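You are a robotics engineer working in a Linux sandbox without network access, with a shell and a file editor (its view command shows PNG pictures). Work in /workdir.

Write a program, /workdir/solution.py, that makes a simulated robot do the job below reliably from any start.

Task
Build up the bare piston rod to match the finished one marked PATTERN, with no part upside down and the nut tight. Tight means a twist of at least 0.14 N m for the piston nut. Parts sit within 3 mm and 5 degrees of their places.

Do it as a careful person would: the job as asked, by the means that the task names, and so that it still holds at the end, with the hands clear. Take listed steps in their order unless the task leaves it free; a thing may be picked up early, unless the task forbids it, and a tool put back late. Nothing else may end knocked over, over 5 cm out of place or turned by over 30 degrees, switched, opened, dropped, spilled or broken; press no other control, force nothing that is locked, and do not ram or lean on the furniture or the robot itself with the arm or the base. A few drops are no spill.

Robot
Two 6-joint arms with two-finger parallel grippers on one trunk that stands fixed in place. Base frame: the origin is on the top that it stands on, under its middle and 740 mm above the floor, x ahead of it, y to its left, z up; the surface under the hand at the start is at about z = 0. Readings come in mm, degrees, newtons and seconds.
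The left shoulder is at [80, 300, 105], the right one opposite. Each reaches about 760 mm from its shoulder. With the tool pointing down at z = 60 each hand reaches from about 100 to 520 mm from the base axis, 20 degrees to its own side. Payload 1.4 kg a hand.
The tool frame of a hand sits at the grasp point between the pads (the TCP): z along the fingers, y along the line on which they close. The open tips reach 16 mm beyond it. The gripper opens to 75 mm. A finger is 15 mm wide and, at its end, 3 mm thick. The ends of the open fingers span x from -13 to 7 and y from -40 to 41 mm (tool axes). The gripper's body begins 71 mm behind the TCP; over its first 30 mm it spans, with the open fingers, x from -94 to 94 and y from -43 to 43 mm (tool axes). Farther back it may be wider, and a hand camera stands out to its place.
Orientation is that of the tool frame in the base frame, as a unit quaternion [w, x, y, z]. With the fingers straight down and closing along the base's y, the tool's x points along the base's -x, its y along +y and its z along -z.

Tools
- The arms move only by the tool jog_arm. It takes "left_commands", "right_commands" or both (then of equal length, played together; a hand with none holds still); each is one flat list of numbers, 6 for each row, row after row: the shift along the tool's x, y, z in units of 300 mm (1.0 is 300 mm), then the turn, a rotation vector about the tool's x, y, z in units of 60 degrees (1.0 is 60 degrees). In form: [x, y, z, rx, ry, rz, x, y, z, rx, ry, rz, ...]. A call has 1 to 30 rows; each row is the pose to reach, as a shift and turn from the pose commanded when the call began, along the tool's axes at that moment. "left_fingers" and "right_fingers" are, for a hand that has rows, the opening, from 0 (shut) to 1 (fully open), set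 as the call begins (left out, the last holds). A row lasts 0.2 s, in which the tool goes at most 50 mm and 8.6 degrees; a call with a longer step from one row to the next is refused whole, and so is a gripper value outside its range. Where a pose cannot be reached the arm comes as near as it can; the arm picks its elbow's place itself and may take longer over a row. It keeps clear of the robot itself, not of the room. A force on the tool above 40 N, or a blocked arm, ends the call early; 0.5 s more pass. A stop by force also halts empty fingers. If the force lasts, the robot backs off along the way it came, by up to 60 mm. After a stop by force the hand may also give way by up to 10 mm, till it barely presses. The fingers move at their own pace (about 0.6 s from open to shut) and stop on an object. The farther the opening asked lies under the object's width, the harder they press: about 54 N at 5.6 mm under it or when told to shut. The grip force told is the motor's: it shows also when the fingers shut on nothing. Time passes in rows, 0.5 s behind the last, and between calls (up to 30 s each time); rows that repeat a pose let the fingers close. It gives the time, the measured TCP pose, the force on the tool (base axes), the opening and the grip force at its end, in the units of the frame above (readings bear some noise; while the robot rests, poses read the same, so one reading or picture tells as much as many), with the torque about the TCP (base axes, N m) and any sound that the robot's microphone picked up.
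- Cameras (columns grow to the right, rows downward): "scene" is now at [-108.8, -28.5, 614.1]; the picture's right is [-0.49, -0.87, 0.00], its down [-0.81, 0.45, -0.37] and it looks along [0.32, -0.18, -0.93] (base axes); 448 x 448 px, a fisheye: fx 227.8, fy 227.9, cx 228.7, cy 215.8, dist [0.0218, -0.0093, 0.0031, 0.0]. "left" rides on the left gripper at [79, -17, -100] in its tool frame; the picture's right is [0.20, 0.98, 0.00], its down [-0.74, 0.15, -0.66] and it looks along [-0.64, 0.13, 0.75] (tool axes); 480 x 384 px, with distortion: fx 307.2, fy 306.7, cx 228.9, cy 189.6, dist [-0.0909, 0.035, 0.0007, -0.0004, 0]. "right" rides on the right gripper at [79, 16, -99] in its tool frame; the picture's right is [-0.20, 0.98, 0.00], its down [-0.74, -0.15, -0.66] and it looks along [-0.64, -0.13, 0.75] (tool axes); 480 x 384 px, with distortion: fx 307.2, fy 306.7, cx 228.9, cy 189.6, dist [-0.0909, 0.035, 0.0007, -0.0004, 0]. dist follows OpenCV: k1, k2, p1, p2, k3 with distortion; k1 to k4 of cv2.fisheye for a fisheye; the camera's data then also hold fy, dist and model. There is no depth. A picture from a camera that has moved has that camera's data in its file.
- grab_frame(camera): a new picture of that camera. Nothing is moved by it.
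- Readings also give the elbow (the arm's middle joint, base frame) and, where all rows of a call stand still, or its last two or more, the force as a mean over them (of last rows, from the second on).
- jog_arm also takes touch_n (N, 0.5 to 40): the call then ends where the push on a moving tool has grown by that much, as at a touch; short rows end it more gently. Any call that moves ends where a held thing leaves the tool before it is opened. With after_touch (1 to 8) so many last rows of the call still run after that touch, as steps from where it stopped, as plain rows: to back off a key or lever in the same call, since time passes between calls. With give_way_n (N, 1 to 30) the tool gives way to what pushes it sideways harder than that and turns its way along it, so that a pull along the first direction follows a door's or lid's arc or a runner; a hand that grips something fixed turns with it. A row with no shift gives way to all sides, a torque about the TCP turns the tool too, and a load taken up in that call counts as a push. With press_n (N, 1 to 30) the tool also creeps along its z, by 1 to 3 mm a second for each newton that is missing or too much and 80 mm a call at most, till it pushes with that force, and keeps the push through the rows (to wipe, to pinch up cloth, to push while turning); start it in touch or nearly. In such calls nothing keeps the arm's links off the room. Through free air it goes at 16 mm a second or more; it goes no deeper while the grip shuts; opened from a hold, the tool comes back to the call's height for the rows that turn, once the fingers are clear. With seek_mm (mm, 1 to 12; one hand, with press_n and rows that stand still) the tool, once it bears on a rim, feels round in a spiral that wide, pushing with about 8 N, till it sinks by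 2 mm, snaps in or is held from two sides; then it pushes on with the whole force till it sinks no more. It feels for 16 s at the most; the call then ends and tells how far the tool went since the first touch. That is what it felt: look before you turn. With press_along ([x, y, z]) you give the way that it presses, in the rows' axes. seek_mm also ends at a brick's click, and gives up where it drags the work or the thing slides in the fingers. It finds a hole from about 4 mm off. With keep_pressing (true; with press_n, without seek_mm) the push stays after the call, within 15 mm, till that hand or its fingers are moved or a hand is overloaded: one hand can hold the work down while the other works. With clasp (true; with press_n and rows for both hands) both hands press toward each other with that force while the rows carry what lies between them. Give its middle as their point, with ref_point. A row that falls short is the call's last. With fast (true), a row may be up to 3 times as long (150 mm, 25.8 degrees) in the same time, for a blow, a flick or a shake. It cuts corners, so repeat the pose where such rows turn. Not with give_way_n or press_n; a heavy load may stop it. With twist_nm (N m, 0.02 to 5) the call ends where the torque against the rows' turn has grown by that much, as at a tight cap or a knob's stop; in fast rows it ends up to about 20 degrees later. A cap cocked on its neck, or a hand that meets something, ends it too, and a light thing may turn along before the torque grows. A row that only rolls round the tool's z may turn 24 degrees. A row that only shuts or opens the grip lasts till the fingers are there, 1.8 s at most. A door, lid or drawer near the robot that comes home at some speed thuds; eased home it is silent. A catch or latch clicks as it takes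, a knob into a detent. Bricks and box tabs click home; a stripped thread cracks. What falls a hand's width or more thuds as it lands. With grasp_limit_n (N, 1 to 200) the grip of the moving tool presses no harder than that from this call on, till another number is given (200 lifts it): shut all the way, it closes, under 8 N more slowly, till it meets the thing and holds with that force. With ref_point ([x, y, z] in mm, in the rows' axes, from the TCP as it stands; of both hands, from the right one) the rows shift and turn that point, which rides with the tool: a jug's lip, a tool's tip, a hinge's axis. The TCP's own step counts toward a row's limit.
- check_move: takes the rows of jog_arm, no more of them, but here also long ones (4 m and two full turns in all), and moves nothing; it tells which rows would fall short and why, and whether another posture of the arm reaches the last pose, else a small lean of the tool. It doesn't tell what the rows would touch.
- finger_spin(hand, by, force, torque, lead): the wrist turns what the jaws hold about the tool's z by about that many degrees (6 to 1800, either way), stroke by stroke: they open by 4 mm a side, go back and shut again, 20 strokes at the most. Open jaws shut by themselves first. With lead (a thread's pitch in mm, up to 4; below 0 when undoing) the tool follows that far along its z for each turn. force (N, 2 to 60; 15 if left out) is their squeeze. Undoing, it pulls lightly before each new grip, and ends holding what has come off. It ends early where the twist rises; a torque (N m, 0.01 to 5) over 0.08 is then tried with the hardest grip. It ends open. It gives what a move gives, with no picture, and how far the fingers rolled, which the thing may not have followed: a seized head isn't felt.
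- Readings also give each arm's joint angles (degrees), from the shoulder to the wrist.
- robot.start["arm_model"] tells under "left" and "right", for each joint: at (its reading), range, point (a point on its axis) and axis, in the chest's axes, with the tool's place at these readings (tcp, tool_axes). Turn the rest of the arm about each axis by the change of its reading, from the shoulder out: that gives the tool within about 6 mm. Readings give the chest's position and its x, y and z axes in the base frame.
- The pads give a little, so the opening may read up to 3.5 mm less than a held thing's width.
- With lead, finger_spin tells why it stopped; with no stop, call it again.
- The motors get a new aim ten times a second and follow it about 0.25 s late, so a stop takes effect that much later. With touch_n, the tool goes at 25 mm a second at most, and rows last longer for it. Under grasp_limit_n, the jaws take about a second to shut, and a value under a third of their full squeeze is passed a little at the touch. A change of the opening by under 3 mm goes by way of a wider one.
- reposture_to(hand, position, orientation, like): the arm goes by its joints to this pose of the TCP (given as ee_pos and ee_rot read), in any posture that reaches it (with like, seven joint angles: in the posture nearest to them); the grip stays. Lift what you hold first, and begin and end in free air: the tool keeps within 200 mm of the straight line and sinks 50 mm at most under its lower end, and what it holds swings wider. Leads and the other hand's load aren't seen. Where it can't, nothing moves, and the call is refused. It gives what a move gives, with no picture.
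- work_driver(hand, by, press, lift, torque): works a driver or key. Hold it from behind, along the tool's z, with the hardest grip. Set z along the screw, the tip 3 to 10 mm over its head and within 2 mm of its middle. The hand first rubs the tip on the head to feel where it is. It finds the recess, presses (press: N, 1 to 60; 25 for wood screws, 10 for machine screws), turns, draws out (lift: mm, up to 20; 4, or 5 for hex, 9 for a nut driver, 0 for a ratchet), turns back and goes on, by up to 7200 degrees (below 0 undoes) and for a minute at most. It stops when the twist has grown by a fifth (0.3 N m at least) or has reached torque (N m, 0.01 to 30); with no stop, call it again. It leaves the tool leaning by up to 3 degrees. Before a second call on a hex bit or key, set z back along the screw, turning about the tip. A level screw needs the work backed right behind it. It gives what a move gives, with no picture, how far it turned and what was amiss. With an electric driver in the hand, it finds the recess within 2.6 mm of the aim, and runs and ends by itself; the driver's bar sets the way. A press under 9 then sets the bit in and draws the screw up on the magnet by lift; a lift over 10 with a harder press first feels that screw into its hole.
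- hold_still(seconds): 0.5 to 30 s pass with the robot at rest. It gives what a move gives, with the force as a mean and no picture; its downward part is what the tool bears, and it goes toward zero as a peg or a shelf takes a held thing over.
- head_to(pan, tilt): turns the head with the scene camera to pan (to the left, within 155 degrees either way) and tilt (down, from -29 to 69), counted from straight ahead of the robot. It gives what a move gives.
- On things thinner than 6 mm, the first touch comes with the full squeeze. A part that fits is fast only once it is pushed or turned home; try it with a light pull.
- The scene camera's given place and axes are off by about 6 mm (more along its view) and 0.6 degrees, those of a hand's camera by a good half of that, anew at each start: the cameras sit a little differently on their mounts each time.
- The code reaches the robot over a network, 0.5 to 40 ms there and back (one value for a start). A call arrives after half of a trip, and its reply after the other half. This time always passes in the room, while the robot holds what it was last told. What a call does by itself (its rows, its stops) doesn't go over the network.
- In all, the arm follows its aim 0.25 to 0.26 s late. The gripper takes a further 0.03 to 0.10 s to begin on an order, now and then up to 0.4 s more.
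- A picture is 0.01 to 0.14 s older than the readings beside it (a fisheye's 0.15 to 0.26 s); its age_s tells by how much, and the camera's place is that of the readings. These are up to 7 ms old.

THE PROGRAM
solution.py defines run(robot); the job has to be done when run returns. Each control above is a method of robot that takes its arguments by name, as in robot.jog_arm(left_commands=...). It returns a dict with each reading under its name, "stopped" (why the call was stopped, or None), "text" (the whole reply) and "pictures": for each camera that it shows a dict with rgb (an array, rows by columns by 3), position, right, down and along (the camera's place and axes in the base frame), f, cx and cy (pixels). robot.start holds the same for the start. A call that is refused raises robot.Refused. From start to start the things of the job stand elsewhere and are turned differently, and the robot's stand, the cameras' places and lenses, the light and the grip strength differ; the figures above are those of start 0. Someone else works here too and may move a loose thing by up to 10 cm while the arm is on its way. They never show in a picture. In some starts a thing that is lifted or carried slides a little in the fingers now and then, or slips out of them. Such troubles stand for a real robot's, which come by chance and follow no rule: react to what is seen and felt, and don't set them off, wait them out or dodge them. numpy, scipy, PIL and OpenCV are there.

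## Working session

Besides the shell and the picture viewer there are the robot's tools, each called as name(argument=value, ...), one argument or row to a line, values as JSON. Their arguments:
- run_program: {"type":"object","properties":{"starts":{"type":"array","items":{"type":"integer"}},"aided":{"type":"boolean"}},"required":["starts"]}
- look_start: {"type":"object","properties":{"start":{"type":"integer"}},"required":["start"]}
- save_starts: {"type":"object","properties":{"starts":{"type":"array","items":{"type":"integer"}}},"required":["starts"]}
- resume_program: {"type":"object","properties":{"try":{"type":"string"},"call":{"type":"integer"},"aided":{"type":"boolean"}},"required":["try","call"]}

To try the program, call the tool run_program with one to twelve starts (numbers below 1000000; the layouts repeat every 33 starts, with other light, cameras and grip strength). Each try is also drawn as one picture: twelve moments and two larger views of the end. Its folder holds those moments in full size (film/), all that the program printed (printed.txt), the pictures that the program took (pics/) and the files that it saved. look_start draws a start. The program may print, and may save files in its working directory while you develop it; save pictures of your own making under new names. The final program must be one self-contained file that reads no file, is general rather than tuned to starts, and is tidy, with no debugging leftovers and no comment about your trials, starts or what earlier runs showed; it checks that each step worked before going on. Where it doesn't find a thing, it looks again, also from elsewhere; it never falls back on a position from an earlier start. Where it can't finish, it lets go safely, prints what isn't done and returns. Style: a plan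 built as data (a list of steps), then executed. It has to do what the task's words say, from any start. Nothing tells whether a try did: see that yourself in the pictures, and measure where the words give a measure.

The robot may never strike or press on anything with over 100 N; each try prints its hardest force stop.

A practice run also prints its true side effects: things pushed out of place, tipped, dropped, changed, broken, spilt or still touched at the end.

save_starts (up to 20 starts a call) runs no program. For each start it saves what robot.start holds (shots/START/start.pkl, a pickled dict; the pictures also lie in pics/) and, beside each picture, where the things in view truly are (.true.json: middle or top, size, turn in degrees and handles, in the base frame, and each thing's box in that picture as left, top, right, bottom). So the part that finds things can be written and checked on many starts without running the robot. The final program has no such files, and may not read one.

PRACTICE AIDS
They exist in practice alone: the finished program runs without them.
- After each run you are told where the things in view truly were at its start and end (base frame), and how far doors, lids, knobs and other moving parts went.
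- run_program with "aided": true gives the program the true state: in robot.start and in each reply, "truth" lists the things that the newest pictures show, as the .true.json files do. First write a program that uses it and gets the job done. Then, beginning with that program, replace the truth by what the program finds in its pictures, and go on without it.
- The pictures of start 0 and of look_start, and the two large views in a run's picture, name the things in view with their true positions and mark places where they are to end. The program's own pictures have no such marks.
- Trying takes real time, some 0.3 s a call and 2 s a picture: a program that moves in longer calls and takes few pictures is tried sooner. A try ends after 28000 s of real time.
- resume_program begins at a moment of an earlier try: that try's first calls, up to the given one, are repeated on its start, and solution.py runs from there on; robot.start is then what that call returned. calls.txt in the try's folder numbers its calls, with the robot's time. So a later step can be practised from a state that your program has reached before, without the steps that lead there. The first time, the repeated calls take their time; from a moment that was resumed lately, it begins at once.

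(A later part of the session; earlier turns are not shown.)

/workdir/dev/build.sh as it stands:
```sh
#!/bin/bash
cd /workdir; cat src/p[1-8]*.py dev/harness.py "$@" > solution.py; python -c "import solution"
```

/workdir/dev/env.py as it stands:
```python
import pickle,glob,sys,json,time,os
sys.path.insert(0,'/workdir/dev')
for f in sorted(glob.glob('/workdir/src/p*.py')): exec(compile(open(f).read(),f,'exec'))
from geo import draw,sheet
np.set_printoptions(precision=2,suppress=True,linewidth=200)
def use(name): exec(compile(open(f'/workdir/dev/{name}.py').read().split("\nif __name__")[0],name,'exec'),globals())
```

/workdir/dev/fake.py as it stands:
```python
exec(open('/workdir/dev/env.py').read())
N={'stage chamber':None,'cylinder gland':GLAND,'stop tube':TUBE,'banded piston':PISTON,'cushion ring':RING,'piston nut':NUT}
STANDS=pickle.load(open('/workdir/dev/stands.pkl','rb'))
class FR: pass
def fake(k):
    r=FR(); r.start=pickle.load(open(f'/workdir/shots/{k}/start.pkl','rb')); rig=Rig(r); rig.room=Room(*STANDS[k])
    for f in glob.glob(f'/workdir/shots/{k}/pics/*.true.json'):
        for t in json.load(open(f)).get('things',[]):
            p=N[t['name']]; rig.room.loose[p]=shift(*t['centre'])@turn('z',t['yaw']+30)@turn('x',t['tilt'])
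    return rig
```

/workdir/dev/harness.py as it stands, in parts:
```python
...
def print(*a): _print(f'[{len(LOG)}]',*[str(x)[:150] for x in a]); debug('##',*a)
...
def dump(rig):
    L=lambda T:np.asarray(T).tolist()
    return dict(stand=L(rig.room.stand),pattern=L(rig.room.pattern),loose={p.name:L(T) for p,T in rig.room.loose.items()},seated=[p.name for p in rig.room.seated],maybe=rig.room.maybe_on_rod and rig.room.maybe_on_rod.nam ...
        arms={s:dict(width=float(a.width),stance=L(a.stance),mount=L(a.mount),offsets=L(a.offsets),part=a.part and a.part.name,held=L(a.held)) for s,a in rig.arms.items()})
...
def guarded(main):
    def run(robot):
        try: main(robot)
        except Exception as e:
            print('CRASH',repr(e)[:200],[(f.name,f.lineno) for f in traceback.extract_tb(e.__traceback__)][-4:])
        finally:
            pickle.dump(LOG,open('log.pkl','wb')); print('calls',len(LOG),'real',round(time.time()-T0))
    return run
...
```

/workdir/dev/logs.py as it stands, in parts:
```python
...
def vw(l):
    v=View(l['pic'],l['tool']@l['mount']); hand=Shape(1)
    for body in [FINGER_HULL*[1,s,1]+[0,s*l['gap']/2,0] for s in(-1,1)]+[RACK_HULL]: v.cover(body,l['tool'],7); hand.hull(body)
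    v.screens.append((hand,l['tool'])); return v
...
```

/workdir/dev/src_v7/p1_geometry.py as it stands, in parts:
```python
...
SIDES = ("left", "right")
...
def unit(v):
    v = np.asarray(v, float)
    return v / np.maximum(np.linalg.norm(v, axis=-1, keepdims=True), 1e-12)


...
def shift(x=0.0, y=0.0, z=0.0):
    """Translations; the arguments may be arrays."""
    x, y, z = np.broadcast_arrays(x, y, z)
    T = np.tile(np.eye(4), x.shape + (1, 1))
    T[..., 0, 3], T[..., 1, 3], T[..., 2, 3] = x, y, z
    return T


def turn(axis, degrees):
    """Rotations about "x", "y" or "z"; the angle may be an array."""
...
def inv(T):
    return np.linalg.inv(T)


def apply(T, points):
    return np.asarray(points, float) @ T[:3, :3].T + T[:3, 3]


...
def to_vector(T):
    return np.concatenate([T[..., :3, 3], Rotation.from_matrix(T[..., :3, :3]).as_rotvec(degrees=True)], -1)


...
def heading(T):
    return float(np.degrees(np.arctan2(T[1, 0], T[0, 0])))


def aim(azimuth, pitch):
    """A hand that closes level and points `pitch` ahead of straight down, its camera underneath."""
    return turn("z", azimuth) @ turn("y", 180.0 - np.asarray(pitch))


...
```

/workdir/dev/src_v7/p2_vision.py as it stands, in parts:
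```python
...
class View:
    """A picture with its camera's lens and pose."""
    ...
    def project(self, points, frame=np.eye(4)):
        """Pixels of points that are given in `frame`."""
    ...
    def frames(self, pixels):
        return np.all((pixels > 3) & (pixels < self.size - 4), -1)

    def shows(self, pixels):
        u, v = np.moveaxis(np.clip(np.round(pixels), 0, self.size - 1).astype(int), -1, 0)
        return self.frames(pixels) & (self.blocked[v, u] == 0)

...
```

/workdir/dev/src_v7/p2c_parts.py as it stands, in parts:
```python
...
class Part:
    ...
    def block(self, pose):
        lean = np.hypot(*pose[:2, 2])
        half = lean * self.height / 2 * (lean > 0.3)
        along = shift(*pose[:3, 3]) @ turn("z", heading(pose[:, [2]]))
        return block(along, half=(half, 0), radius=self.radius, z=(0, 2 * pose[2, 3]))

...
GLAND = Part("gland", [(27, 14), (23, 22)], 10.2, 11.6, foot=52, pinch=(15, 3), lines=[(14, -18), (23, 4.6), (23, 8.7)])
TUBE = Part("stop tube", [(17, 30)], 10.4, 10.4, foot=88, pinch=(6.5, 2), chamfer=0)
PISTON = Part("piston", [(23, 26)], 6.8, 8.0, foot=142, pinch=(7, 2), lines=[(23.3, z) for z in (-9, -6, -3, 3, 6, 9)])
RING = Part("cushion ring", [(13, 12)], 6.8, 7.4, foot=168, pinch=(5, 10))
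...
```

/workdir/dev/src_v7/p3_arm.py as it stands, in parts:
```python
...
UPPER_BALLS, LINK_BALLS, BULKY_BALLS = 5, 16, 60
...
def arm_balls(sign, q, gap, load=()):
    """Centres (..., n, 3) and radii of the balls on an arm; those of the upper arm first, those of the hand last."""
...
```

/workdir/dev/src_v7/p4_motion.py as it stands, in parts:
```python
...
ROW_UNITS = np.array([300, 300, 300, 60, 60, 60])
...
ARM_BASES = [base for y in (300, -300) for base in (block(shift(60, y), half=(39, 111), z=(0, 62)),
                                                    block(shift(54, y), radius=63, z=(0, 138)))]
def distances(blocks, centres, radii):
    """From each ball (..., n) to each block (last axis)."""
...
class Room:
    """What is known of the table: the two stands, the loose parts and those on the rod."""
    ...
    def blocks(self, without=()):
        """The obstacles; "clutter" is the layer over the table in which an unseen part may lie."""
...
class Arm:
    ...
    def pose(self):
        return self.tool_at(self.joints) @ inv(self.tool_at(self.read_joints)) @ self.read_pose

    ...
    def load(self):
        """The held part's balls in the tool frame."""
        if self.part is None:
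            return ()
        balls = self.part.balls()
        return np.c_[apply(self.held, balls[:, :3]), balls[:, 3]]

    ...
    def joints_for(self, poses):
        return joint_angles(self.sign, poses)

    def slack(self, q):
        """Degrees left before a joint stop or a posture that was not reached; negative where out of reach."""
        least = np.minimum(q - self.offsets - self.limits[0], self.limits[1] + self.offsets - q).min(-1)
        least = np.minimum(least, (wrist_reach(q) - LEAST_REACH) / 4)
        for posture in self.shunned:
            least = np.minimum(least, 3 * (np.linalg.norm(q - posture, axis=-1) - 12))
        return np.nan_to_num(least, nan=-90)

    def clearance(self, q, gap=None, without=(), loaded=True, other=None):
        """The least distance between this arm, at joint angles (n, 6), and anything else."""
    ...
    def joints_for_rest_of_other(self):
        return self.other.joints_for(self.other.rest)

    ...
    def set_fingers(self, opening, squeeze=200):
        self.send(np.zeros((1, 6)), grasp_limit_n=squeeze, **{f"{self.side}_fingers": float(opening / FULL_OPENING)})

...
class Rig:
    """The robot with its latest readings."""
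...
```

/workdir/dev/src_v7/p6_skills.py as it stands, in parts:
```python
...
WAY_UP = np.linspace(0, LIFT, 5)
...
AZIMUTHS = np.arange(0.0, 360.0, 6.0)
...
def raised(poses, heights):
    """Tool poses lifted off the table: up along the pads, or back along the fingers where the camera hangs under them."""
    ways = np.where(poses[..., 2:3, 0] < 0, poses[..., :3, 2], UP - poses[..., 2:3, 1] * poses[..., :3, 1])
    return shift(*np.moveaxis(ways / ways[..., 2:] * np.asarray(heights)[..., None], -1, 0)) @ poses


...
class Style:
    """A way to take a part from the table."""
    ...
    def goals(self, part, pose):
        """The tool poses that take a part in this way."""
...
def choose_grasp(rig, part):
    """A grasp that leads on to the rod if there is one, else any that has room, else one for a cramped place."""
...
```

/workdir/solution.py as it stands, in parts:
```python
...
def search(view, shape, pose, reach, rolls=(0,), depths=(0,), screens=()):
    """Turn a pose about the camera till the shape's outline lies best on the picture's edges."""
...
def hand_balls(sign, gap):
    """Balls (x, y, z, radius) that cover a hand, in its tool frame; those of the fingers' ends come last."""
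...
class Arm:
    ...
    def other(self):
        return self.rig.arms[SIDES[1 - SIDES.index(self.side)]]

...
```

View /workdir/dev/m.png

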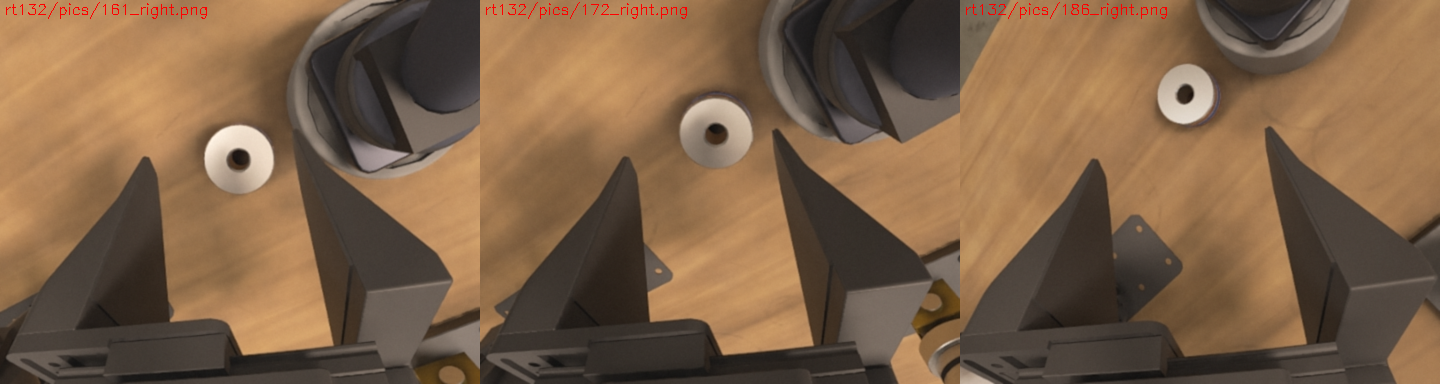

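```bash
cd /workdir && cat > dev/t77.py <<'EOF'
exec(open('/workdir/dev/logs.py').read())
def debug(*a): pass
rig=fake(0); print(rig.room.stand[:3,3], {p.name:T[:3,3] for p,T in rig.room.loose.items()})
rig.room.seated=[GLAND,TUBE]; rig.room.loose={RING:shift(226,89,6)}
for y in (-100,-91,-85,-80):
  for x in (0,-8,8):
    rig.room.loose[PISTON]=shift(x,y,13)
    g=choose_grasp(rig,PISTON); print(x,y,round(g.rating,2),g.arm.side,g.style,g.for_rod,'az',round(heading(g.goal[:, [2]])),round(heading(g.goal)), g.arm.joints_for(g.goal))
rig.room.loose[PISTON]=shift(0,-91,13); arm=rig.arms['right']
for pitch in (-35,-25,-15,0,15,30):
    st=Style(pitch,PISTON.pinch); goals=st.goals(PISTON,rig.room.loose[PISTON])
    ways=raised(goals[:,None],WAY_UP); q=arm.joints_for(ways); sl=arm.slack(q).min(1)
    for az,qq,s in zip(AZIMUTHS,q,sl):
        if s>0 and az%12==0:
            c,r=arm_balls(arm.sign,qq,64); B=rig.room.blocks(('table',PISTON)); D=distances(B,c[:,UPPER_BALLS:],r[UPPER_BALLS:]); i=np.unravel_index(D.argmin(),D.shape)
            print(pitch,az,'slack',round(s,1),'clear',round(arm.clearance(qq,64,('table',PISTON),False,arm.joints_for_rest_of_other()).min(),1),'block',i[2],'ball',i[1]+UPPER_BALLS,round(D.min(),1),'post',D[...,8:11].min((0,1)),qq[0])
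EOF
python dev/t77.py; grep -n "post" src/*.py | grep -v posture; diff <(grep -n "block(post" dev/src_v1/p4_motion.py) <(grep -n "block(post" src/p4_motion.py)
```

```text
[222. -24.   0.] {}
0 -100 10.38 right Style(pitch=-35, pinch=(7, 2), by_faces=False, tips=1.5, margin=3.0) True az 174 174 [ 69.33  -0.22 144.04  46.23  56.3   72.28]
-8 -100 9.07 right Style(pitch=-35, pinch=(7, 2), by_faces=False, tips=1.5, margin=3.0) True az 174 174 [ 71.52  -1.27 144.98  44.9   55.94  74.88]
8 -100 10.38 right Style(pitch=-30, pinch=(7, 2), by_faces=False, tips=1.5, margin=3.0) True az 174 174 [ 70.08  -2.79 143.21  47.49  60.97  74.03]
0 -91 2.19 right Style(pitch=-15, pinch=(7, 2), by_faces=False, tips=1.5, margin=3.0) False az 162 162 [ 83.75 -14.07 145.07  45.88  75.32 102.15]
-8 -91 7.72 right Style(pitch=-30, pinch=(7, 2), by_faces=False, tips=12, margin=0.5) False az 162 162 [ 74.8  -12.61 148.53  42.47  60.04  93.23]
8 -91 3.05 right Style(pitch=-35, pinch=(7, 2), by_faces=False, tips=1.5, margin=3.0) True az 162 162 [ 66.7   -5.81 148.94  40.57  55.17  83.54]
0 -85 -0.03 right Style(pitch=-15, pinch=(7, 2), by_faces=False, tips=1.5, margin=0.5) False az 150 150 [ 85.74 -18.04 147.85  43.55  76.52 116.53]
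-8 -85 -0.19 right Style(pitch=-30, pinch=(7, 2), by_faces=False, tips=12, margin=0.5) False az 162 162 [ 75.29 -11.22 147.5   41.83  60.05  93.79]
8 -85 2.44 left Style(pitch=-30, pinch=(7, 2), by_faces=False, tips=12, margin=0.5) False az 168 168 [80.87 40.37 81.71 69.68 62.2  65.95]
0 -80 -0.0 right Style(pitch=-15, pinch=(7, 2), by_faces=False, tips=12, margin=0.5) False az -120 -120 [ 93.5   13.63 115.79  63.17  81.79  32.59]
-8 -80 -0.03 left Style(pitch=30, pinch=(7, 2), by_faces=False, tips=1.5, margin=0.5) False az -162 18 [ 93.53  21.25 103.87  42.92  62.28 -65.51]
8 -80 -0.12 left Style(pitch=-15, pinch=(7, 2), by_faces=False, tips=12, margin=0.5) False az 150 150 [87.17 39.32 77.24 71.7  77.44 56.26]
-35 0.0 slack 20.6 clear -0.4 block 8 ball 57 -0.4 post [-0.44  8.83  2.26] [ 71.24   5.13 138.58  48.99  57.11  67.48]
-35 12.0 slack 15.5 clear -9.0 block 8 ball 57 -9.0 post [-9.04  1.54  2.47] [ 73.91  11.71 131.25  55.28  59.6   56.92]
-35 24.0 slack 10.7 clear -18.0 block 8 ball 20 -18.0 post [-17.95  -5.34   2.55] [ 77.18  17.32 124.35  61.09  62.67  47.58]
-35 36.0 slack 6.3 clear -29.1 block 8 ball 20 -29.1 post [-29.1  -15.93   2.55] [ 80.87  22.12 117.99  66.29  66.13  39.19]
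-35 48.0 slack 2.4 clear -42.0 block 8 ball 25 -42.0 post [-42.01 -19.57   2.55] [ 84.84  26.16 112.3   70.8   69.88  31.54]
-35 324.0 slack 7.8 clear -21.2 block 17 ball 36 -19.2 post [ 8.67 25.97  7.45] [ 70.8  -23.14 161.    30.7   56.69 110.23]
-35 336.0 slack 21.2 clear -4.9 block 17 ball 36 -2.9 post [ 7.55 22.8   4.24] [ 69.03 -11.92 153.76  36.04  55.06  93.7 ]
-35 348.0 slack 25.5 clear 2.9 block 10 ball 65 2.9 post [ 6.29 15.94  2.95] [ 69.45  -2.63 146.15  42.42  55.44  79.6 ]
-25 0.0 slack 18.3 clear -3.3 block 8 ball 57 -3.3 post [-3.28 10.96  2.16] [ 76.74  -1.49 139.11  48.49  65.71  75.43]
-25 12.0 slack 16.4 clear -10.1 block 8 ball 20 -10.1 post [-10.14   1.97   3.43] [ 78.57   4.45 133.19  52.86  67.18  64.44]
-25 24.0 slack 13.9 clear -19.9 block 8 ball 20 -19.9 post [-19.86  -5.22   4.37] [ 81.08   9.61 127.52  57.09  69.22  54.46]
-25 36.0 slack 10.9 clear -29.3 block 8 ball 25 -29.3 post [-29.27 -14.36   6.57] [ 84.07  14.04 122.25  61.01  71.67  45.26]
-25 48.0 slack 7.6 clear -40.9 block 8 ball 30 -40.9 post [-40.89 -15.69   7.49] [ 87.42  17.78 117.53  64.51  74.43  36.68]
-25 60.0 slack 4.0 clear -54.1 block 8 ball 30 -54.1 post [-54.13 -15.69   7.63] [ 91.02  20.83 113.48  67.47  77.42  28.59]
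-25 72.0 slack 0.2 clear -50.6 block 8 ball 34 -50.6 post [-50.6  -15.13   9.97] [ 94.79  23.21 110.21  69.84  80.58  20.85]
-25 324.0 slack 0.9 clear -18.5 block 17 ball 36 -16.5 post [-4.42 26.75  8.46] [ 78.91 -24.58 156.14  37.33  67.46 117.13]
-25 336.0 slack 16.5 clear -3.1 block 17 ball 36 -1.1 post [ 0.58 21.43  4.93] [ 76.41 -16.04 150.87  40.36  65.44 101.46]
-25 348.0 slack 19.1 clear 2.9 block 10 ball 65 2.9 post [ 4.95 15.72  2.95] [ 75.88  -8.31 145.08  44.21  65.02  87.67]
-15 0.0 slack 11.6 clear -5.7 block 8 ball 57 -5.7 post [-5.73 11.34  2.1 ] [ 83.41  -6.13 138.76  49.13  75.1   83.18]
-15 12.0 slack 10.6 clear -13.5 block 8 ball 20 -13.5 post [-13.54   5.5    3.28] [ 84.37  -1.39 134.44  51.58  75.72  71.79]
-15 24.0 slack 9.0 clear -19.1 block 8 ball 25 -19.1 post [-19.14  -4.43   5.64] [ 86.03   2.85 130.23  54.08  76.79  61.2 ]
-15 36.0 slack 6.8 clear -28.1 block 8 ball 25 -28.1 post [-28.07  -6.3    7.97] [ 88.21   6.55 126.27  56.5   78.2   51.24]
-15 48.0 slack 4.2 clear -41.7 block 8 ball 30 -41.7 post [-41.71  -6.3   12.07] [ 90.78   9.7  122.7   58.73  79.88  41.79]
-15 60.0 slack 1.4 clear -54.3 block 8 ball 35 -54.3 post [-54.33  -6.3   12.55] [ 93.64  12.28 119.62  60.67  81.76  32.73]
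-15 336.0 slack 8.9 clear 2.0 block 8 ball 49 2.0 post [ 2.   19.9   5.74] [ 84.48 -16.86 147.03  44.98  75.79 109.09]
-15 348.0 slack 11.6 clear 0.9 block 8 ball 57 0.9 post [ 0.93 15.7   2.98] [ 83.35 -11.34 143.03  46.88  75.07  95.54]
0 0.0 slack 0.1 clear -46.3 block 8 ball 14 -46.3 post [-46.33  13.     2.06] [ 94.92  -8.76 136.76  52.    90.    94.92]
0 12.0 slack 0.0 clear -50.6 block 8 ball 14 -50.6 post [-50.59  11.3    3.1 ] [ 94.97  -6.71 135.03  51.68  90.    82.97]
30 156.0 slack 0.1 clear -32.1 block 8 ball 14 -32.1 post [-32.07  15.86   5.72] [ 94.92 -18.12 144.71  37.82  64.05 -57.47]
30 168.0 slack 1.2 clear -35.8 block 8 ball 14 -35.8 post [-35.83  14.81   2.94] [ 93.8  -13.78 141.27  43.57  61.24 -71.91]
30 180.0 slack 1.7 clear -39.4 block 8 ball 14 -39.4 post [-39.41  12.06   2.21] [ 93.33  -9.27 137.59  49.77  60.06 -86.15]
30 192.0 slack 1.5 clear -43.4 block 8 ball 14 -43.4 post [-43.38   9.77   3.52] [ 93.45  -4.89 133.88  55.91  60.37 -99.84]
src/p4_motion.py:44:        stand, pattern, post = self.stand, self.pattern, np.eye(4)
src/p4_motion.py:49:                 block(post, radius=45, z=(0, 720)), block(post, half=(30, 30), z=(0, 45)), block(post, radius=50, z=(0, 14))]
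src/p4_motion.py:51:            found.append(block(post, half=(2000, 2000), z=(-500, 0 if "clutter" in without else 36)))
1,2c1,2
< 43:                 block(post, radius=26, z=(0, 720)), block(post, half=(30, 30), z=(0, 45)), block(post, radius=50, z=(0, 14))]
< 47:            found.append(block(post, half=(2000, 2000), z=(-500, 0 if "clutter" in without else 36)))
---
> 49:                 block(post, radius=45, z=(0, 720)), block(post, half=(30, 30), z=(0, 45)), block(post, radius=50, z=(0, 14))]
> 51:            found.append(block(post, half=(2000, 2000), z=(-500, 0 if "clutter" in without else 36)))
```

```bash
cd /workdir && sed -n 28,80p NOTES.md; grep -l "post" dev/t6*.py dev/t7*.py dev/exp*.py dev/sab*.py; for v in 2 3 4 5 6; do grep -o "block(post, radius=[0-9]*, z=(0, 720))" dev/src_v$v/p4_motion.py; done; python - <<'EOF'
import glob,pickle,re,collections
for d in sorted(glob.glob('runs/*/log.pkl')):
    try: L=pickle.load(open(d,'rb'))
    except Exception: continue
    for i,l in enumerate(L):
        r=l.get('r') if isinstance(l,dict) else None
        if r and 'text' in r and l.get('control')=='jog_arm':
            for t in r['text'].split('\n'):
                if 'out of reach' in t and 'at its end' not in t:
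                    s='left' if t.startswith('left') else 'right'
                    print(d[5:17],i,t[-150:],r[s+'_ee_pos'])
EOF
```

```text
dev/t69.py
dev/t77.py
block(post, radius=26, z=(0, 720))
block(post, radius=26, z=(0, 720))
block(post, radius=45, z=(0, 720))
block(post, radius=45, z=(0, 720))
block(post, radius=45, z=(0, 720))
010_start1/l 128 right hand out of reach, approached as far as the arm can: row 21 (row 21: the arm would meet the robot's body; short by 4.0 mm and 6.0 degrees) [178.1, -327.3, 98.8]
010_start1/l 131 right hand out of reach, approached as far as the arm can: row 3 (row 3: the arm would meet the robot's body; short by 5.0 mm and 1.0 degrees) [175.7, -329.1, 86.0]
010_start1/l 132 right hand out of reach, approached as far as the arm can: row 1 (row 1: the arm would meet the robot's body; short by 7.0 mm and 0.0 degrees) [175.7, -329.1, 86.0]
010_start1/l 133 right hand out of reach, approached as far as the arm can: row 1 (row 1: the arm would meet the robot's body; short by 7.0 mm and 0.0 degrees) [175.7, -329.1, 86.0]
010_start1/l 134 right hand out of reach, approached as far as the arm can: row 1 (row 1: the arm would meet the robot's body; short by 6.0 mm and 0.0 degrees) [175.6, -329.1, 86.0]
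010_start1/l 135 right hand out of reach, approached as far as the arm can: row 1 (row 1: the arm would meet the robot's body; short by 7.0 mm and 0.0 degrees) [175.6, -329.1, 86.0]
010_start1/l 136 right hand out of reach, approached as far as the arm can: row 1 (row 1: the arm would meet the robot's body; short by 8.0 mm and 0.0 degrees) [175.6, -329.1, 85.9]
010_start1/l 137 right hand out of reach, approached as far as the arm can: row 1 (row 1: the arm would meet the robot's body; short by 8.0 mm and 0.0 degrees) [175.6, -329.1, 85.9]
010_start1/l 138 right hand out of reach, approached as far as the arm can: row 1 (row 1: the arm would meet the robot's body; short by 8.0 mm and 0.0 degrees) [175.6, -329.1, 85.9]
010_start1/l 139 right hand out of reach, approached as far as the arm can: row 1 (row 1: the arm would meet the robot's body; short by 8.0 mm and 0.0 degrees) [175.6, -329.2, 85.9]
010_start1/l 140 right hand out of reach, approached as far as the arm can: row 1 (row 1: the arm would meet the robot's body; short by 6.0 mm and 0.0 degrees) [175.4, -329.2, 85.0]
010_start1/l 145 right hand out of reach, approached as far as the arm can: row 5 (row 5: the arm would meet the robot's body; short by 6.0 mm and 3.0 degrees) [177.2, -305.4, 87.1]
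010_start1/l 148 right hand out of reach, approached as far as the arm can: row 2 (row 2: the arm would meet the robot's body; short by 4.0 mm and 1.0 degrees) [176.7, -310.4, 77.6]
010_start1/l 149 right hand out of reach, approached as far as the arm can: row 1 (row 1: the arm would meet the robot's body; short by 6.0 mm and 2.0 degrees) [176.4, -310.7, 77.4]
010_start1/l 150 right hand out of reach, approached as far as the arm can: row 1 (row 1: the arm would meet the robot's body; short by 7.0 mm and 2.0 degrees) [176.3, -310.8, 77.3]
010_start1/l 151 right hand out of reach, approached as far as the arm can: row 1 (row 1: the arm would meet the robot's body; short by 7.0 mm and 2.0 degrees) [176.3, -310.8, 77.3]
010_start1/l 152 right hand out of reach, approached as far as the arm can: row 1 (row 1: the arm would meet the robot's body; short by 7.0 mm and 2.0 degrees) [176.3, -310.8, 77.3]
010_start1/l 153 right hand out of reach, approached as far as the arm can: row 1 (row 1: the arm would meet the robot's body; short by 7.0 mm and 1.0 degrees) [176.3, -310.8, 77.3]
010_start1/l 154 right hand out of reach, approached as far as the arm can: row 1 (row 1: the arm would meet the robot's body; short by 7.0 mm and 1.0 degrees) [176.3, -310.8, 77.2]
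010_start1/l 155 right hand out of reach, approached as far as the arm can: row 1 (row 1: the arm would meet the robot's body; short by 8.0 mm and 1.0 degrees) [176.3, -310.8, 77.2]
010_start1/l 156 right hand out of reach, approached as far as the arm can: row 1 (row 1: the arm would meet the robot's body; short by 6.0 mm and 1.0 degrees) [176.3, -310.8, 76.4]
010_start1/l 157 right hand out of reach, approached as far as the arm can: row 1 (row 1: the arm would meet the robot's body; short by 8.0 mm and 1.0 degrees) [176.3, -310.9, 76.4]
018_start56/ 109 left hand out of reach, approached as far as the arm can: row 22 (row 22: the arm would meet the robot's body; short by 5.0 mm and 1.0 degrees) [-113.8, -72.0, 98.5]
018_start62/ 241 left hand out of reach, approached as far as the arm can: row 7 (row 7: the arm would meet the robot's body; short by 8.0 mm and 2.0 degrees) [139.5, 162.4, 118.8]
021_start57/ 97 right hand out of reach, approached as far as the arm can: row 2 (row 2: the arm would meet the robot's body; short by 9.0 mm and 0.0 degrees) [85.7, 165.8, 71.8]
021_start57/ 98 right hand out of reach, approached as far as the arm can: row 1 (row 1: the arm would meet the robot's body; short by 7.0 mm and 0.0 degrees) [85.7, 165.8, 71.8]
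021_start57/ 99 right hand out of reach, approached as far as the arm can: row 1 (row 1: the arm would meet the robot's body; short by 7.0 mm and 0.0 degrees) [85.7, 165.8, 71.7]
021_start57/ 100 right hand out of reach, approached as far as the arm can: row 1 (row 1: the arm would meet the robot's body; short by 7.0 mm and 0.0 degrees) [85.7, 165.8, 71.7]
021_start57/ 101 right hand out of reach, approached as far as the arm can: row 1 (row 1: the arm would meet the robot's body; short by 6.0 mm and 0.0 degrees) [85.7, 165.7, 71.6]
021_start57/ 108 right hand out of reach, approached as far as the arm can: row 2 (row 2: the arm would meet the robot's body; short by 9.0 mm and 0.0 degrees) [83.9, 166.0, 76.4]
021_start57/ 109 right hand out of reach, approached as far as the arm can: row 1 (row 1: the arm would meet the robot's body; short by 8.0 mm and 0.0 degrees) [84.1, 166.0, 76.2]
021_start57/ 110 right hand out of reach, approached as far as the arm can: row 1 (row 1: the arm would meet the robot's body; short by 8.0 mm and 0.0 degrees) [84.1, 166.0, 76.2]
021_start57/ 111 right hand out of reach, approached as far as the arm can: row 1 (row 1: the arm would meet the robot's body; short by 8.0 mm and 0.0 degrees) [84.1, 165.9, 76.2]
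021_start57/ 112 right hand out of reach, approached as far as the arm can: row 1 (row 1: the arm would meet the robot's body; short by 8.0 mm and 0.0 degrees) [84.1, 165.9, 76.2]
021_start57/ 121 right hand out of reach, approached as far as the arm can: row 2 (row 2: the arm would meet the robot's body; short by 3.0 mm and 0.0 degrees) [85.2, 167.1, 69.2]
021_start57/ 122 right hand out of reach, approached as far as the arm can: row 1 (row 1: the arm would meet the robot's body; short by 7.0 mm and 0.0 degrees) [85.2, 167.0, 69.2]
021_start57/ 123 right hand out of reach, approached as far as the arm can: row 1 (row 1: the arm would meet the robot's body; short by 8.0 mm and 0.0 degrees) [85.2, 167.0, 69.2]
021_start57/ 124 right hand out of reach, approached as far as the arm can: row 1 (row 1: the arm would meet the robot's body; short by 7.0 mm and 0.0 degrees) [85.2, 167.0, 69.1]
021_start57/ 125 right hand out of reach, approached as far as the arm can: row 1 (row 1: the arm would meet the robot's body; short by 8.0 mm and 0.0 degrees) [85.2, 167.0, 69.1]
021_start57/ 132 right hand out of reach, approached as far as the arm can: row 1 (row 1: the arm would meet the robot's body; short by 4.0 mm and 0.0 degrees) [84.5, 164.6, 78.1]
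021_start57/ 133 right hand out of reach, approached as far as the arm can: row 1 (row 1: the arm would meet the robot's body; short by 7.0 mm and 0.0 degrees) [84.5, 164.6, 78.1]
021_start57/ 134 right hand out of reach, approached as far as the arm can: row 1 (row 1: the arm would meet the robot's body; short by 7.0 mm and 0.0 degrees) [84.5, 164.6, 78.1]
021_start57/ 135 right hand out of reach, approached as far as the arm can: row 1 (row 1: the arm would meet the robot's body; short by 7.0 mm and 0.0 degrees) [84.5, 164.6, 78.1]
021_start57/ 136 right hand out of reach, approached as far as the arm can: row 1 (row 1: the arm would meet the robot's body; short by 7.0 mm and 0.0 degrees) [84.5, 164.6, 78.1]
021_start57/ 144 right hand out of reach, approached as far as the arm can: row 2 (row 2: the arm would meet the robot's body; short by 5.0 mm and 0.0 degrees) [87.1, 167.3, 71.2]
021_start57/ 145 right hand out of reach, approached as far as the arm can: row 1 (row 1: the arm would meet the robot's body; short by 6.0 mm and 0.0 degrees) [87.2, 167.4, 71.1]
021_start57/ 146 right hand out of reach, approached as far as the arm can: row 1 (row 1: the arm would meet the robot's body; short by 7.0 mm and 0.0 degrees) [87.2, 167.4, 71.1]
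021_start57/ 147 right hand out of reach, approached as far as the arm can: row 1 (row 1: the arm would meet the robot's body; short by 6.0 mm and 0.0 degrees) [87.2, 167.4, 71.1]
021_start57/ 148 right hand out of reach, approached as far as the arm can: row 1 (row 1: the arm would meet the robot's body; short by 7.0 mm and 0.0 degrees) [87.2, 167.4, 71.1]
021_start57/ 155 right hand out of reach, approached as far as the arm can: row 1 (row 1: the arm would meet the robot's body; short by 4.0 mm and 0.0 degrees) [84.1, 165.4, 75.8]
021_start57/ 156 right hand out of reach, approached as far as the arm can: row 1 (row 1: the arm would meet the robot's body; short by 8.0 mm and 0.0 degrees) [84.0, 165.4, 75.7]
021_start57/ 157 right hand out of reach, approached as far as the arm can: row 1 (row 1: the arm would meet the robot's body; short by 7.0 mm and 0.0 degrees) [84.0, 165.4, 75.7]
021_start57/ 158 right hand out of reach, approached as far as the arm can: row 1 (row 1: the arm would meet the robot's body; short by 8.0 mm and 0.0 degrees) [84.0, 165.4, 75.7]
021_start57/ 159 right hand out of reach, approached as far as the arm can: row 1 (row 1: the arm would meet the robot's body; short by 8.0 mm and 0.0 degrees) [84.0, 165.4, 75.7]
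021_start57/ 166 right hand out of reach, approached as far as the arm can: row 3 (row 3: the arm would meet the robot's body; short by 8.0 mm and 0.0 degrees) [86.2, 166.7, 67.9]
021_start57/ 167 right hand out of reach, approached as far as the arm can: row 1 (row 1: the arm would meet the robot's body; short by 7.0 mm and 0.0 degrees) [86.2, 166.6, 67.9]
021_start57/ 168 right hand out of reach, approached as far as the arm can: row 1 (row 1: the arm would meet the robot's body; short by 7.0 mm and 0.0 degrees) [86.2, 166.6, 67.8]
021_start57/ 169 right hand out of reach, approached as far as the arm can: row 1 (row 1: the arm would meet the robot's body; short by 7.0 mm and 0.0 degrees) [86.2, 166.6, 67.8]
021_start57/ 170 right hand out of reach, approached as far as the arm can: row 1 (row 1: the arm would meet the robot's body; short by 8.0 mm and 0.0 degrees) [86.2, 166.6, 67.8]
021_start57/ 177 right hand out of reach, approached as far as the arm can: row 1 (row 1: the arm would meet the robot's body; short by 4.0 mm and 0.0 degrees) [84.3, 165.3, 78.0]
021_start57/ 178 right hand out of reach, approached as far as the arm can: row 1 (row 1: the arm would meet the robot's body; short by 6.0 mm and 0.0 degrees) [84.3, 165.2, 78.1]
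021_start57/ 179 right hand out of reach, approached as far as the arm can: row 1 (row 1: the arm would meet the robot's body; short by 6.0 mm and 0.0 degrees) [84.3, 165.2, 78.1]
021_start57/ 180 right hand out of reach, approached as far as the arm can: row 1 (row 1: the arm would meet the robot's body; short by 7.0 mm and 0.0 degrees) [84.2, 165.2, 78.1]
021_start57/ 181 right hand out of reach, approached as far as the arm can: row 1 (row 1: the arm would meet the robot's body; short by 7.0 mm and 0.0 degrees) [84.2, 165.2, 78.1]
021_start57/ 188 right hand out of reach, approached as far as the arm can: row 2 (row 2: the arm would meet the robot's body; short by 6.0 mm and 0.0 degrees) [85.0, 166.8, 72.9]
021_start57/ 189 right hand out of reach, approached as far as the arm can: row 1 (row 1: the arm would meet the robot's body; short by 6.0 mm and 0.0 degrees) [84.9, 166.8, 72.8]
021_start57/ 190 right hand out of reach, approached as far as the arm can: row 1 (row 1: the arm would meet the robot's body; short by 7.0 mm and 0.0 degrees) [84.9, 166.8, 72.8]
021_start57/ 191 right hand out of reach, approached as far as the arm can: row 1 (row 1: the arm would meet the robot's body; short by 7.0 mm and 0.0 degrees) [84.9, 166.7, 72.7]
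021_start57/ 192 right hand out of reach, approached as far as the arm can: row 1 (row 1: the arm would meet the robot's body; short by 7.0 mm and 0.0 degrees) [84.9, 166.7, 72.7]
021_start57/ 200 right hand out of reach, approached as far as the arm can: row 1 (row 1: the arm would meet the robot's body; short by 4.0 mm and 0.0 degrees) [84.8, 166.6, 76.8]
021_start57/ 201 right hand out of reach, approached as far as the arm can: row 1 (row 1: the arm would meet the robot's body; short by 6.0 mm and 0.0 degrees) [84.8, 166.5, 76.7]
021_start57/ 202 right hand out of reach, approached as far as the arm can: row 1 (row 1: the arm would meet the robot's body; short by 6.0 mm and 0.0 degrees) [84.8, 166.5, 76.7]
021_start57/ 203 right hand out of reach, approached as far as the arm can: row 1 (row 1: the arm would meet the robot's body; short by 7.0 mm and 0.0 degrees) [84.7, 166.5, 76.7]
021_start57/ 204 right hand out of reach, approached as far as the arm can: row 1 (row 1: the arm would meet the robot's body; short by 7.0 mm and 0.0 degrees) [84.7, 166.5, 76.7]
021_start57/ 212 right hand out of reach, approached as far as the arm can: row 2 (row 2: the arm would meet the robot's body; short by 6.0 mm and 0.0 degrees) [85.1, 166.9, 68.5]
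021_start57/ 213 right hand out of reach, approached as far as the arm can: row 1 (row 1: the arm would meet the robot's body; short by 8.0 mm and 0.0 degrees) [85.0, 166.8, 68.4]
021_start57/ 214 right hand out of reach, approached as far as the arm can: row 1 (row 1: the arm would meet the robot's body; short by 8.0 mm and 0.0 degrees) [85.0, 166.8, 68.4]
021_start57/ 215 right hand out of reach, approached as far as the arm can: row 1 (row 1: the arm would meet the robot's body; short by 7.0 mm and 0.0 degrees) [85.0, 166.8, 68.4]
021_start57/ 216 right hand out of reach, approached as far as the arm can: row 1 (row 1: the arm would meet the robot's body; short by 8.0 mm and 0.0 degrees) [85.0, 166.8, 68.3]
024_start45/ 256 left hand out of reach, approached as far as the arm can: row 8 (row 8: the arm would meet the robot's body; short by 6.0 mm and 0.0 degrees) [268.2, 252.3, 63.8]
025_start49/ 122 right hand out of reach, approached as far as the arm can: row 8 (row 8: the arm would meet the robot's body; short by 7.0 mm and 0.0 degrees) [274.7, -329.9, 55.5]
```

```bash
cd /workdir && cat > dev/probe1.py <<'EOF'
def run(robot):
    rig=Rig(robot); rig.room=Room(shift(5000,0),shift(5000,0)); rng=np.random.default_rng(1); out=[]
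    POST=np.array([block(np.eye(4),radius=26,z=(0,720)),block(np.eye(4),half=(30,30),z=(0,45)),block(np.eye(4),radius=50,z=(0,14))])
    for arm in rig.arms.values(): arm.set_fingers(64)
    t0=time.time(); n=0
    while n<420 and time.time()-t0<420:
        arm=rig.arms[SIDES[n%2]]; m=4000
        a=rng.uniform(-110,110,m); d=rng.uniform(50,170,m); high=rng.random()<.3
        z=rng.uniform(90,250,m) if high else rng.uniform(18,60,m)
        poses=turn('z',a)@shift(d,0,z)@aim(rng.uniform(-180,180,m),rng.uniform(-40,40,m))
        q=arm.joints_for(poses); ok=arm.slack(q)>3; poses,q,a=poses[ok],q[ok],a[ok]
        c,r=arm_balls(arm.sign,q,64); D=distances(POST,c[:,UPPER_BALLS:],r[UPPER_BALLS:]).min((1,2))
        for i in np.flatnonzero((D>-14)&(D<-6)):
            k=distances(POST,c[i,UPPER_BALLS:],r[UPPER_BALLS:]).min(1).argmin()+UPPER_BALLS
            away=unit(c[i,k]*[1,1,0])
            way=shift(*np.outer(away,np.arange(56,-1,-2.)))@poses[i]; qq=arm.joints_for(way)
            cc,_=arm_balls(arm.sign,np.nan_to_num(qq),64)
            if arm.slack(qq).min()<2 or distances(ARM_BASES,cc[:,LINK_BALLS:],r[LINK_BALLS:]).min()<8 or (cc[...,2]-r)[:,UPPER_BALLS:].min()<-2: continue
            rows=to_vector(inv(arm.read_pose)@way)/ROW_UNITS
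            try: t=robot.check_move(**{arm.side+'_commands':np.ravel(rows).tolist()})['text']
            except robot.Refused as e: t='REFUSED '+str(e)
            if n<3: print(t[:140]); debug(t)
            out.append((arm.sign,qq,t)); n+=1; break
    pickle.dump(out,open('probe.pkl','wb')); print(n)
run=guarded(run)
EOF
dev/build.sh dev/probe1.py; python - <<'EOF'
import glob,json,cv2,numpy as np
def lab(f):
    a=cv2.imread(f); cv2.putText(a,f[-24:],(4,14),0,.5,(0,0,255)); return a
fs=[f'runs/033_start142/pics/{n}_right.png' for n in ('110','113','118','121','126','351')]
cv2.imwrite('dev/m.png',np.vstack([np.hstack([lab(f) for f in fs[:3]]),np.hstack([lab(f) for f in fs[3:]])]))
EOF
```

```text
(no output)
```

View /workdir/dev/m.png

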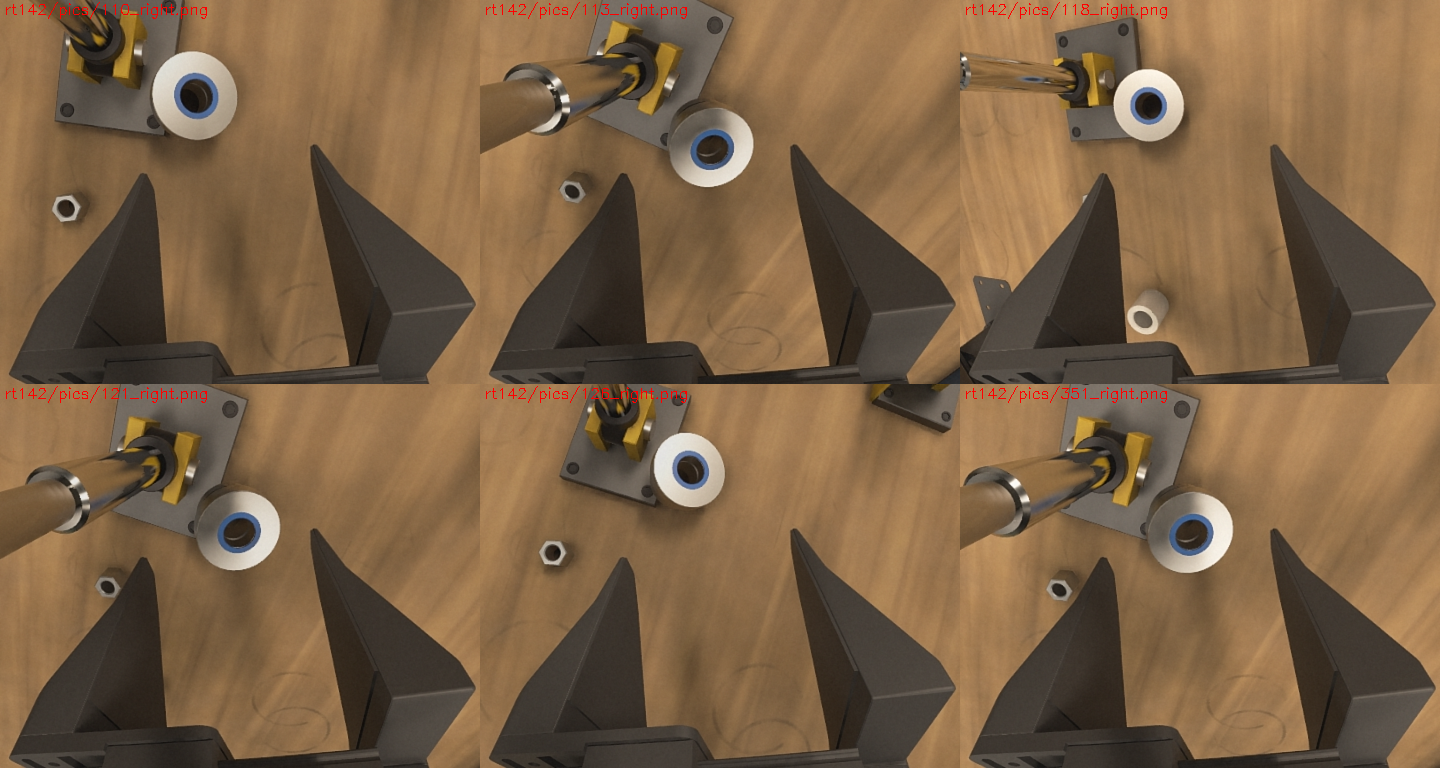

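run_program(
  starts=[0],
  aided=true,
)

```text
start 0: the program ran to its end; ended at 26 s after 422 calls; force stops 0; side effects: none; picture: runs/034_start0/film.png
truly, at the start (base frame, mm): 
truly, at the end (base frame, mm): 
[2] left hand would fall short: row 26, 27, 28, 29 (row 26: the arm would meet the robot's body; short by 4.0 mm and 0.0 degrees; no clear postu
[2] every row is in reach
[2] left hand would fall short: row 13, 14, 15, 16, 17, 18, 19, 20, 21, 22, 23, 24, 25, 26, 27, 28, 29 (row 13: the arm would meet the robot's b
[2] 420
[2] calls 2 real 178
```

```bash
cd /workdir && cp dev/final_v3.py solution.py; cat > dev/t78.py <<'EOF'
exec(open('/workdir/dev/env.py').read())
import re
out=pickle.load(open('/workdir/runs/034_start0/probe.pkl','rb'))
POST=np.array([block(np.eye(4),radius=26,z=(0,720)),block(np.eye(4),half=(30,30),z=(0,45)),block(np.eye(4),radius=50,z=(0,14))])
rows=[]; other=[]
for sign,qq,t in out:
    m=re.search(r'\(row (\d+): ([^;]*); short by ([\d.]+) mm',t)
    if 'every row' in t: k=28; kind='free'
    elif m and 'body' in m[2] and int(m[1])>1: k=int(m[1])-1-max(1,int(round(float(m[3])/2))); kind='hit'
    else: other.append(t[:30]+(m[0] if m else t[:100])); continue
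    k=max(k,0); c,r=arm_balls(sign,qq[k],64); D=distances(POST,c[UPPER_BALLS:],r[UPPER_BALLS:]); i=np.unravel_index(D.argmin(),D.shape)
    rows.append((kind,int(i[0])+UPPER_BALLS,int(i[1]),D.min(),c[i[0]+UPPER_BALLS],sign,qq[k]))
pickle.dump(rows,open('/workdir/dev/t78.pkl','wb'))
print(len(other),other[:6])
hb=hand_balls(1,64)
import collections
G=collections.defaultdict(list)
for r in rows: G[r[1],r[2]].append(r)
for k in sorted(G):
    h=sorted(round(r[3]) for r in G[k] if r[0]=='hit'); f=sum(r[0]=='free' for r in G[k])
    print(k,hb[k[0]-LINK_BALLS] if k[0]>=LINK_BALLS else 'link','free',f,'hit at',h)
EOF
python dev/t78.py; head -c 700 runs/034_start0/debug.txt
```

```text
23 ['right hand would fall short: r(row 1: joint 6 at its end (1 is at the shoulder); short by 248.0 mm', "right hand would fall short: r(row 1: the arm would meet the robot's body; short by 67.0 mm", "left hand would fall short: ro(row 1: the arm would meet the robot's body; short by 34.0 mm", "right hand would fall short: r(row 1: the arm would meet the robot's body; short by 12.0 mm", "left hand would fall short: ro(row 1: the arm would meet the robot's body; short by 54.0 mm", 'left hand would fall short: ro(row 1: joint 4 at its end (1 is at the shoulder); short by 226.0 mm']
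(6, 0) link free 12 hit at [2, 5]
(7, 0) link free 11 hit at [-1, 10, 10]
(9, 0) link free 7 hit at []
(10, 0) link free 18 hit at [-10, -5, -1, 2, 3, 9, 9, 16, 17]
(11, 0) link free 6 hit at []
(12, 0) link free 8 hit at [1, 6, 8, 10]
(13, 0) link free 8 hit at [-8, -4, -3, 0]
(14, 0) link free 11 hit at [-10, -5, -1, 6]
(15, 0) link free 1 hit at []
(16, 0) [ -7. -44. -77.  14.] free 8 hit at [1, 4, 5, 7, 10, 10, 11, 11, 12, 12]
(20, 0) [ -7.  44. -77.  14.] free 7 hit at [0, 2, 3, 5, 6, 7, 7, 8, 8, 9, 9, 9, 12, 12, 13, 13]
(21, 0) [-27. -44. -77.  14.] free 1 hit at [8, 9]
(25, 0) [-27.  44. -77.  14.] free 2 hit at [4, 6, 6, 7, 10, 10, 11]
(26, 0) [-47. -44. -77.  14.] free 1 hit at [1, 11, 20, 24]
(30, 0) [-47.  44. -77.  14.] free 2 hit at []
(31, 0) [-67. -44. -77.  14.] free 1 hit at [-4, 4, 4, 5, 7, 7]
(35, 0) [-67.  44. -77.  14.] free 2 hit at [4, 6, 8, 9]
(36, 0) [-87. -44. -77.  14.] free 15 hit at [-1, 0, 4, 6, 6]
(36, 1) [-87. -44. -77.  14.] free 0 hit at [6, 15]
(36, 2) [-87. -44. -77.  14.] free 0 hit at [13]
(37, 0) [-87. -22. -77.  14.] free 6 hit at [3]
(38, 0) [-87.   0. -77.  14.] free 2 hit at []
(39, 0) [-87.  22. -77.  14.] free 5 hit at [-4, 8, 13]
(40, 0) [-87.  44. -77.  14.] free 15 hit at [-1, 1, 3, 4, 6, 7, 7]
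(40, 1) [-87.  44. -77.  14.] free 0 hit at [19, 21]
(44, 0) [-90.   0. -97.  16.] free 3 hit at []
(47, 0) [  40.   -8. -120.    9.] free 4 hit at []
(48, 0) [  60.  -12. -118.    9.] free 1 hit at []
(49, 0) [  83.  -17. -111.   21.] free 55 hit at [-31, -19, -19, -16, -16, -9, -8, -6, -5, -3, -2, -2, 0, 1, 1, 2, 2, 2, 3, 4, 4, 5, 5, 5, 6, 7, 19]
(51, 1) [-64.  40. -52.  11.] free 0 hit at [27]
(54, 1) [-26. -40. -40.  12.] free 0 hit at [25]
(55, 1) [-26.  40. -40.  12.] free 0 hit at [14, 15]
(56, 0) [ -6. -41. -42.  13.] free 0 hit at [12, 12]
(56, 1) [ -6. -41. -42.  13.] free 0 hit at [11]
(57, 0) [ -6.  41. -42.  13.] free 3 hit at [-5, 18]
(58, 1) [-22. -36. -20.  10.] free 0 hit at [12]
(59, 1) [-22.  36. -20.  10.] free 0 hit at [10, 13]
(59, 2) [-22.  36. -20.  10.] free 0 hit at [9]
(60, 0) [ -5. -37. -22.  11.] free 1 hit at [4]
(60, 1) [ -5. -37. -22.  11.] free 0 hit at [10]
(62, 1) [ -6. -35.  -6.   9.] free 0 hit at [7, 8, 9, 9]
(62, 2) [ -6. -35.  -6.   9.] free 0 hit at [9, 10]
(63, 1) [-6. 35. -6.  9.] free 0 hit at [11, 16, 18]
(63, 2) [-6. 35. -6.  9.] free 0 hit at [9]
(64, 0) [ -2. -34.   4.   6.] free 0 hit at [7]
(64, 1) [ -2. -34.   4.   6.] free 0 hit at [14, 15]
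(64, 2) [ -2. -34.   4.   6.] free 0 hit at [11, 11, 16, 16]
(65, 1) [-2. 34.  4.  6.] free 0 hit at [16, 17, 20]
(65, 2) [-2. 34.  4.  6.] free 0 hit at [6, 8, 12, 12, 13]
(66, 2) [  0. -33.  12.   4.] free 0 hit at [0, 0, 2, 8, 9, 10, 23]
(67, 1) [ 0. 33. 12.  4.] free 0 hit at [18]
(67, 2) [ 0. 33. 12.  4.] free 0 hit at [2, 4, 4, 4, 6, 7, 11, 13, 15, 16]
[2] ## left hand would fall short: row 26, 27, 28, 29 (row 26: the arm would meet the robot's body; short by 4.0 mm and 0.0 degrees; no clear postu
[2] left hand would fall short: row 26, 27, 28, 29 (row 26: the arm would meet the robot's body; short by 4.0 mm and 0.0 degrees; no clear posture reaches the last pose from here; it does with the tool turned by [7.0, 28.0, -10.0] degrees about the base axes)
[2] ## every row is in reach
[2] every row is in reach
[2] ## left hand would fall short: row 13, 14, 15, 16, 17, 18, 19, 20, 21, 22, 23, 24, 25, 26, 27, 28, 29 (row 13: the arm would meet the robot's b
[2] left hand would fall short: row 13, 14, 15, 16, 17, 18, 19, 20, 21, 22, 23, 24, 25, 2
```

```bash
cd /workdir && cat > dev/t79.py <<'EOF'
exec(open('/workdir/dev/logs.py').read())
cands=[]
for run in ['031_start131','031_start139','029_start60','029_start51','029_start45','029_start52','016_start33']:
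    L=load(run)
    for i,l in enumerate(L):
        if 'tool' in l and i>45:
            v=View(l['pic'],l['tool']@l['mount']); e=v.pose[:3,3]
            P=np.array([[0,0,0],[0,0,90.]]); 
            if (apply(inv(v.pose),P)[:,2]>0).all() and v.frames(v.project(P)).all():
                w=vw(l)
                if w.shows(w.project(P)).all(): cands.append((np.linalg.norm(e),run,i,e))
cands.sort(key=lambda c:c[0]); ims=[]
for c in cands: print(round(c[0]),c[1],c[2],np.round(c[3]))
pickle.dump(cands,open('/workdir/dev/t79.pkl','wb'))
EOF
python dev/t79.py | head -40
```

```text
235 016_start33 181 [ 12. -82. 220.]
238 016_start33 172 [ 13. -86. 222.]
299 029_start60 98 [183.  24. 235.]
311 029_start52 87 [200.  47. 233.]
404 016_start33 231 [253. -43. 312.]
421 016_start33 213 [243. -18. 343.]
422 016_start33 264 [245. -17. 343.]
423 016_start33 189 [239. -12. 349.]
432 016_start33 257 [247. -16. 354.]
440 016_start33 210 [254. -47. 357.]
445 016_start33 251 [257. -40. 362.]
446 016_start33 86 [255. -50. 362.]
468 031_start131 77 [ 258. -162.  356.]
473 016_start33 80 [ 279. -100.  368.]
```

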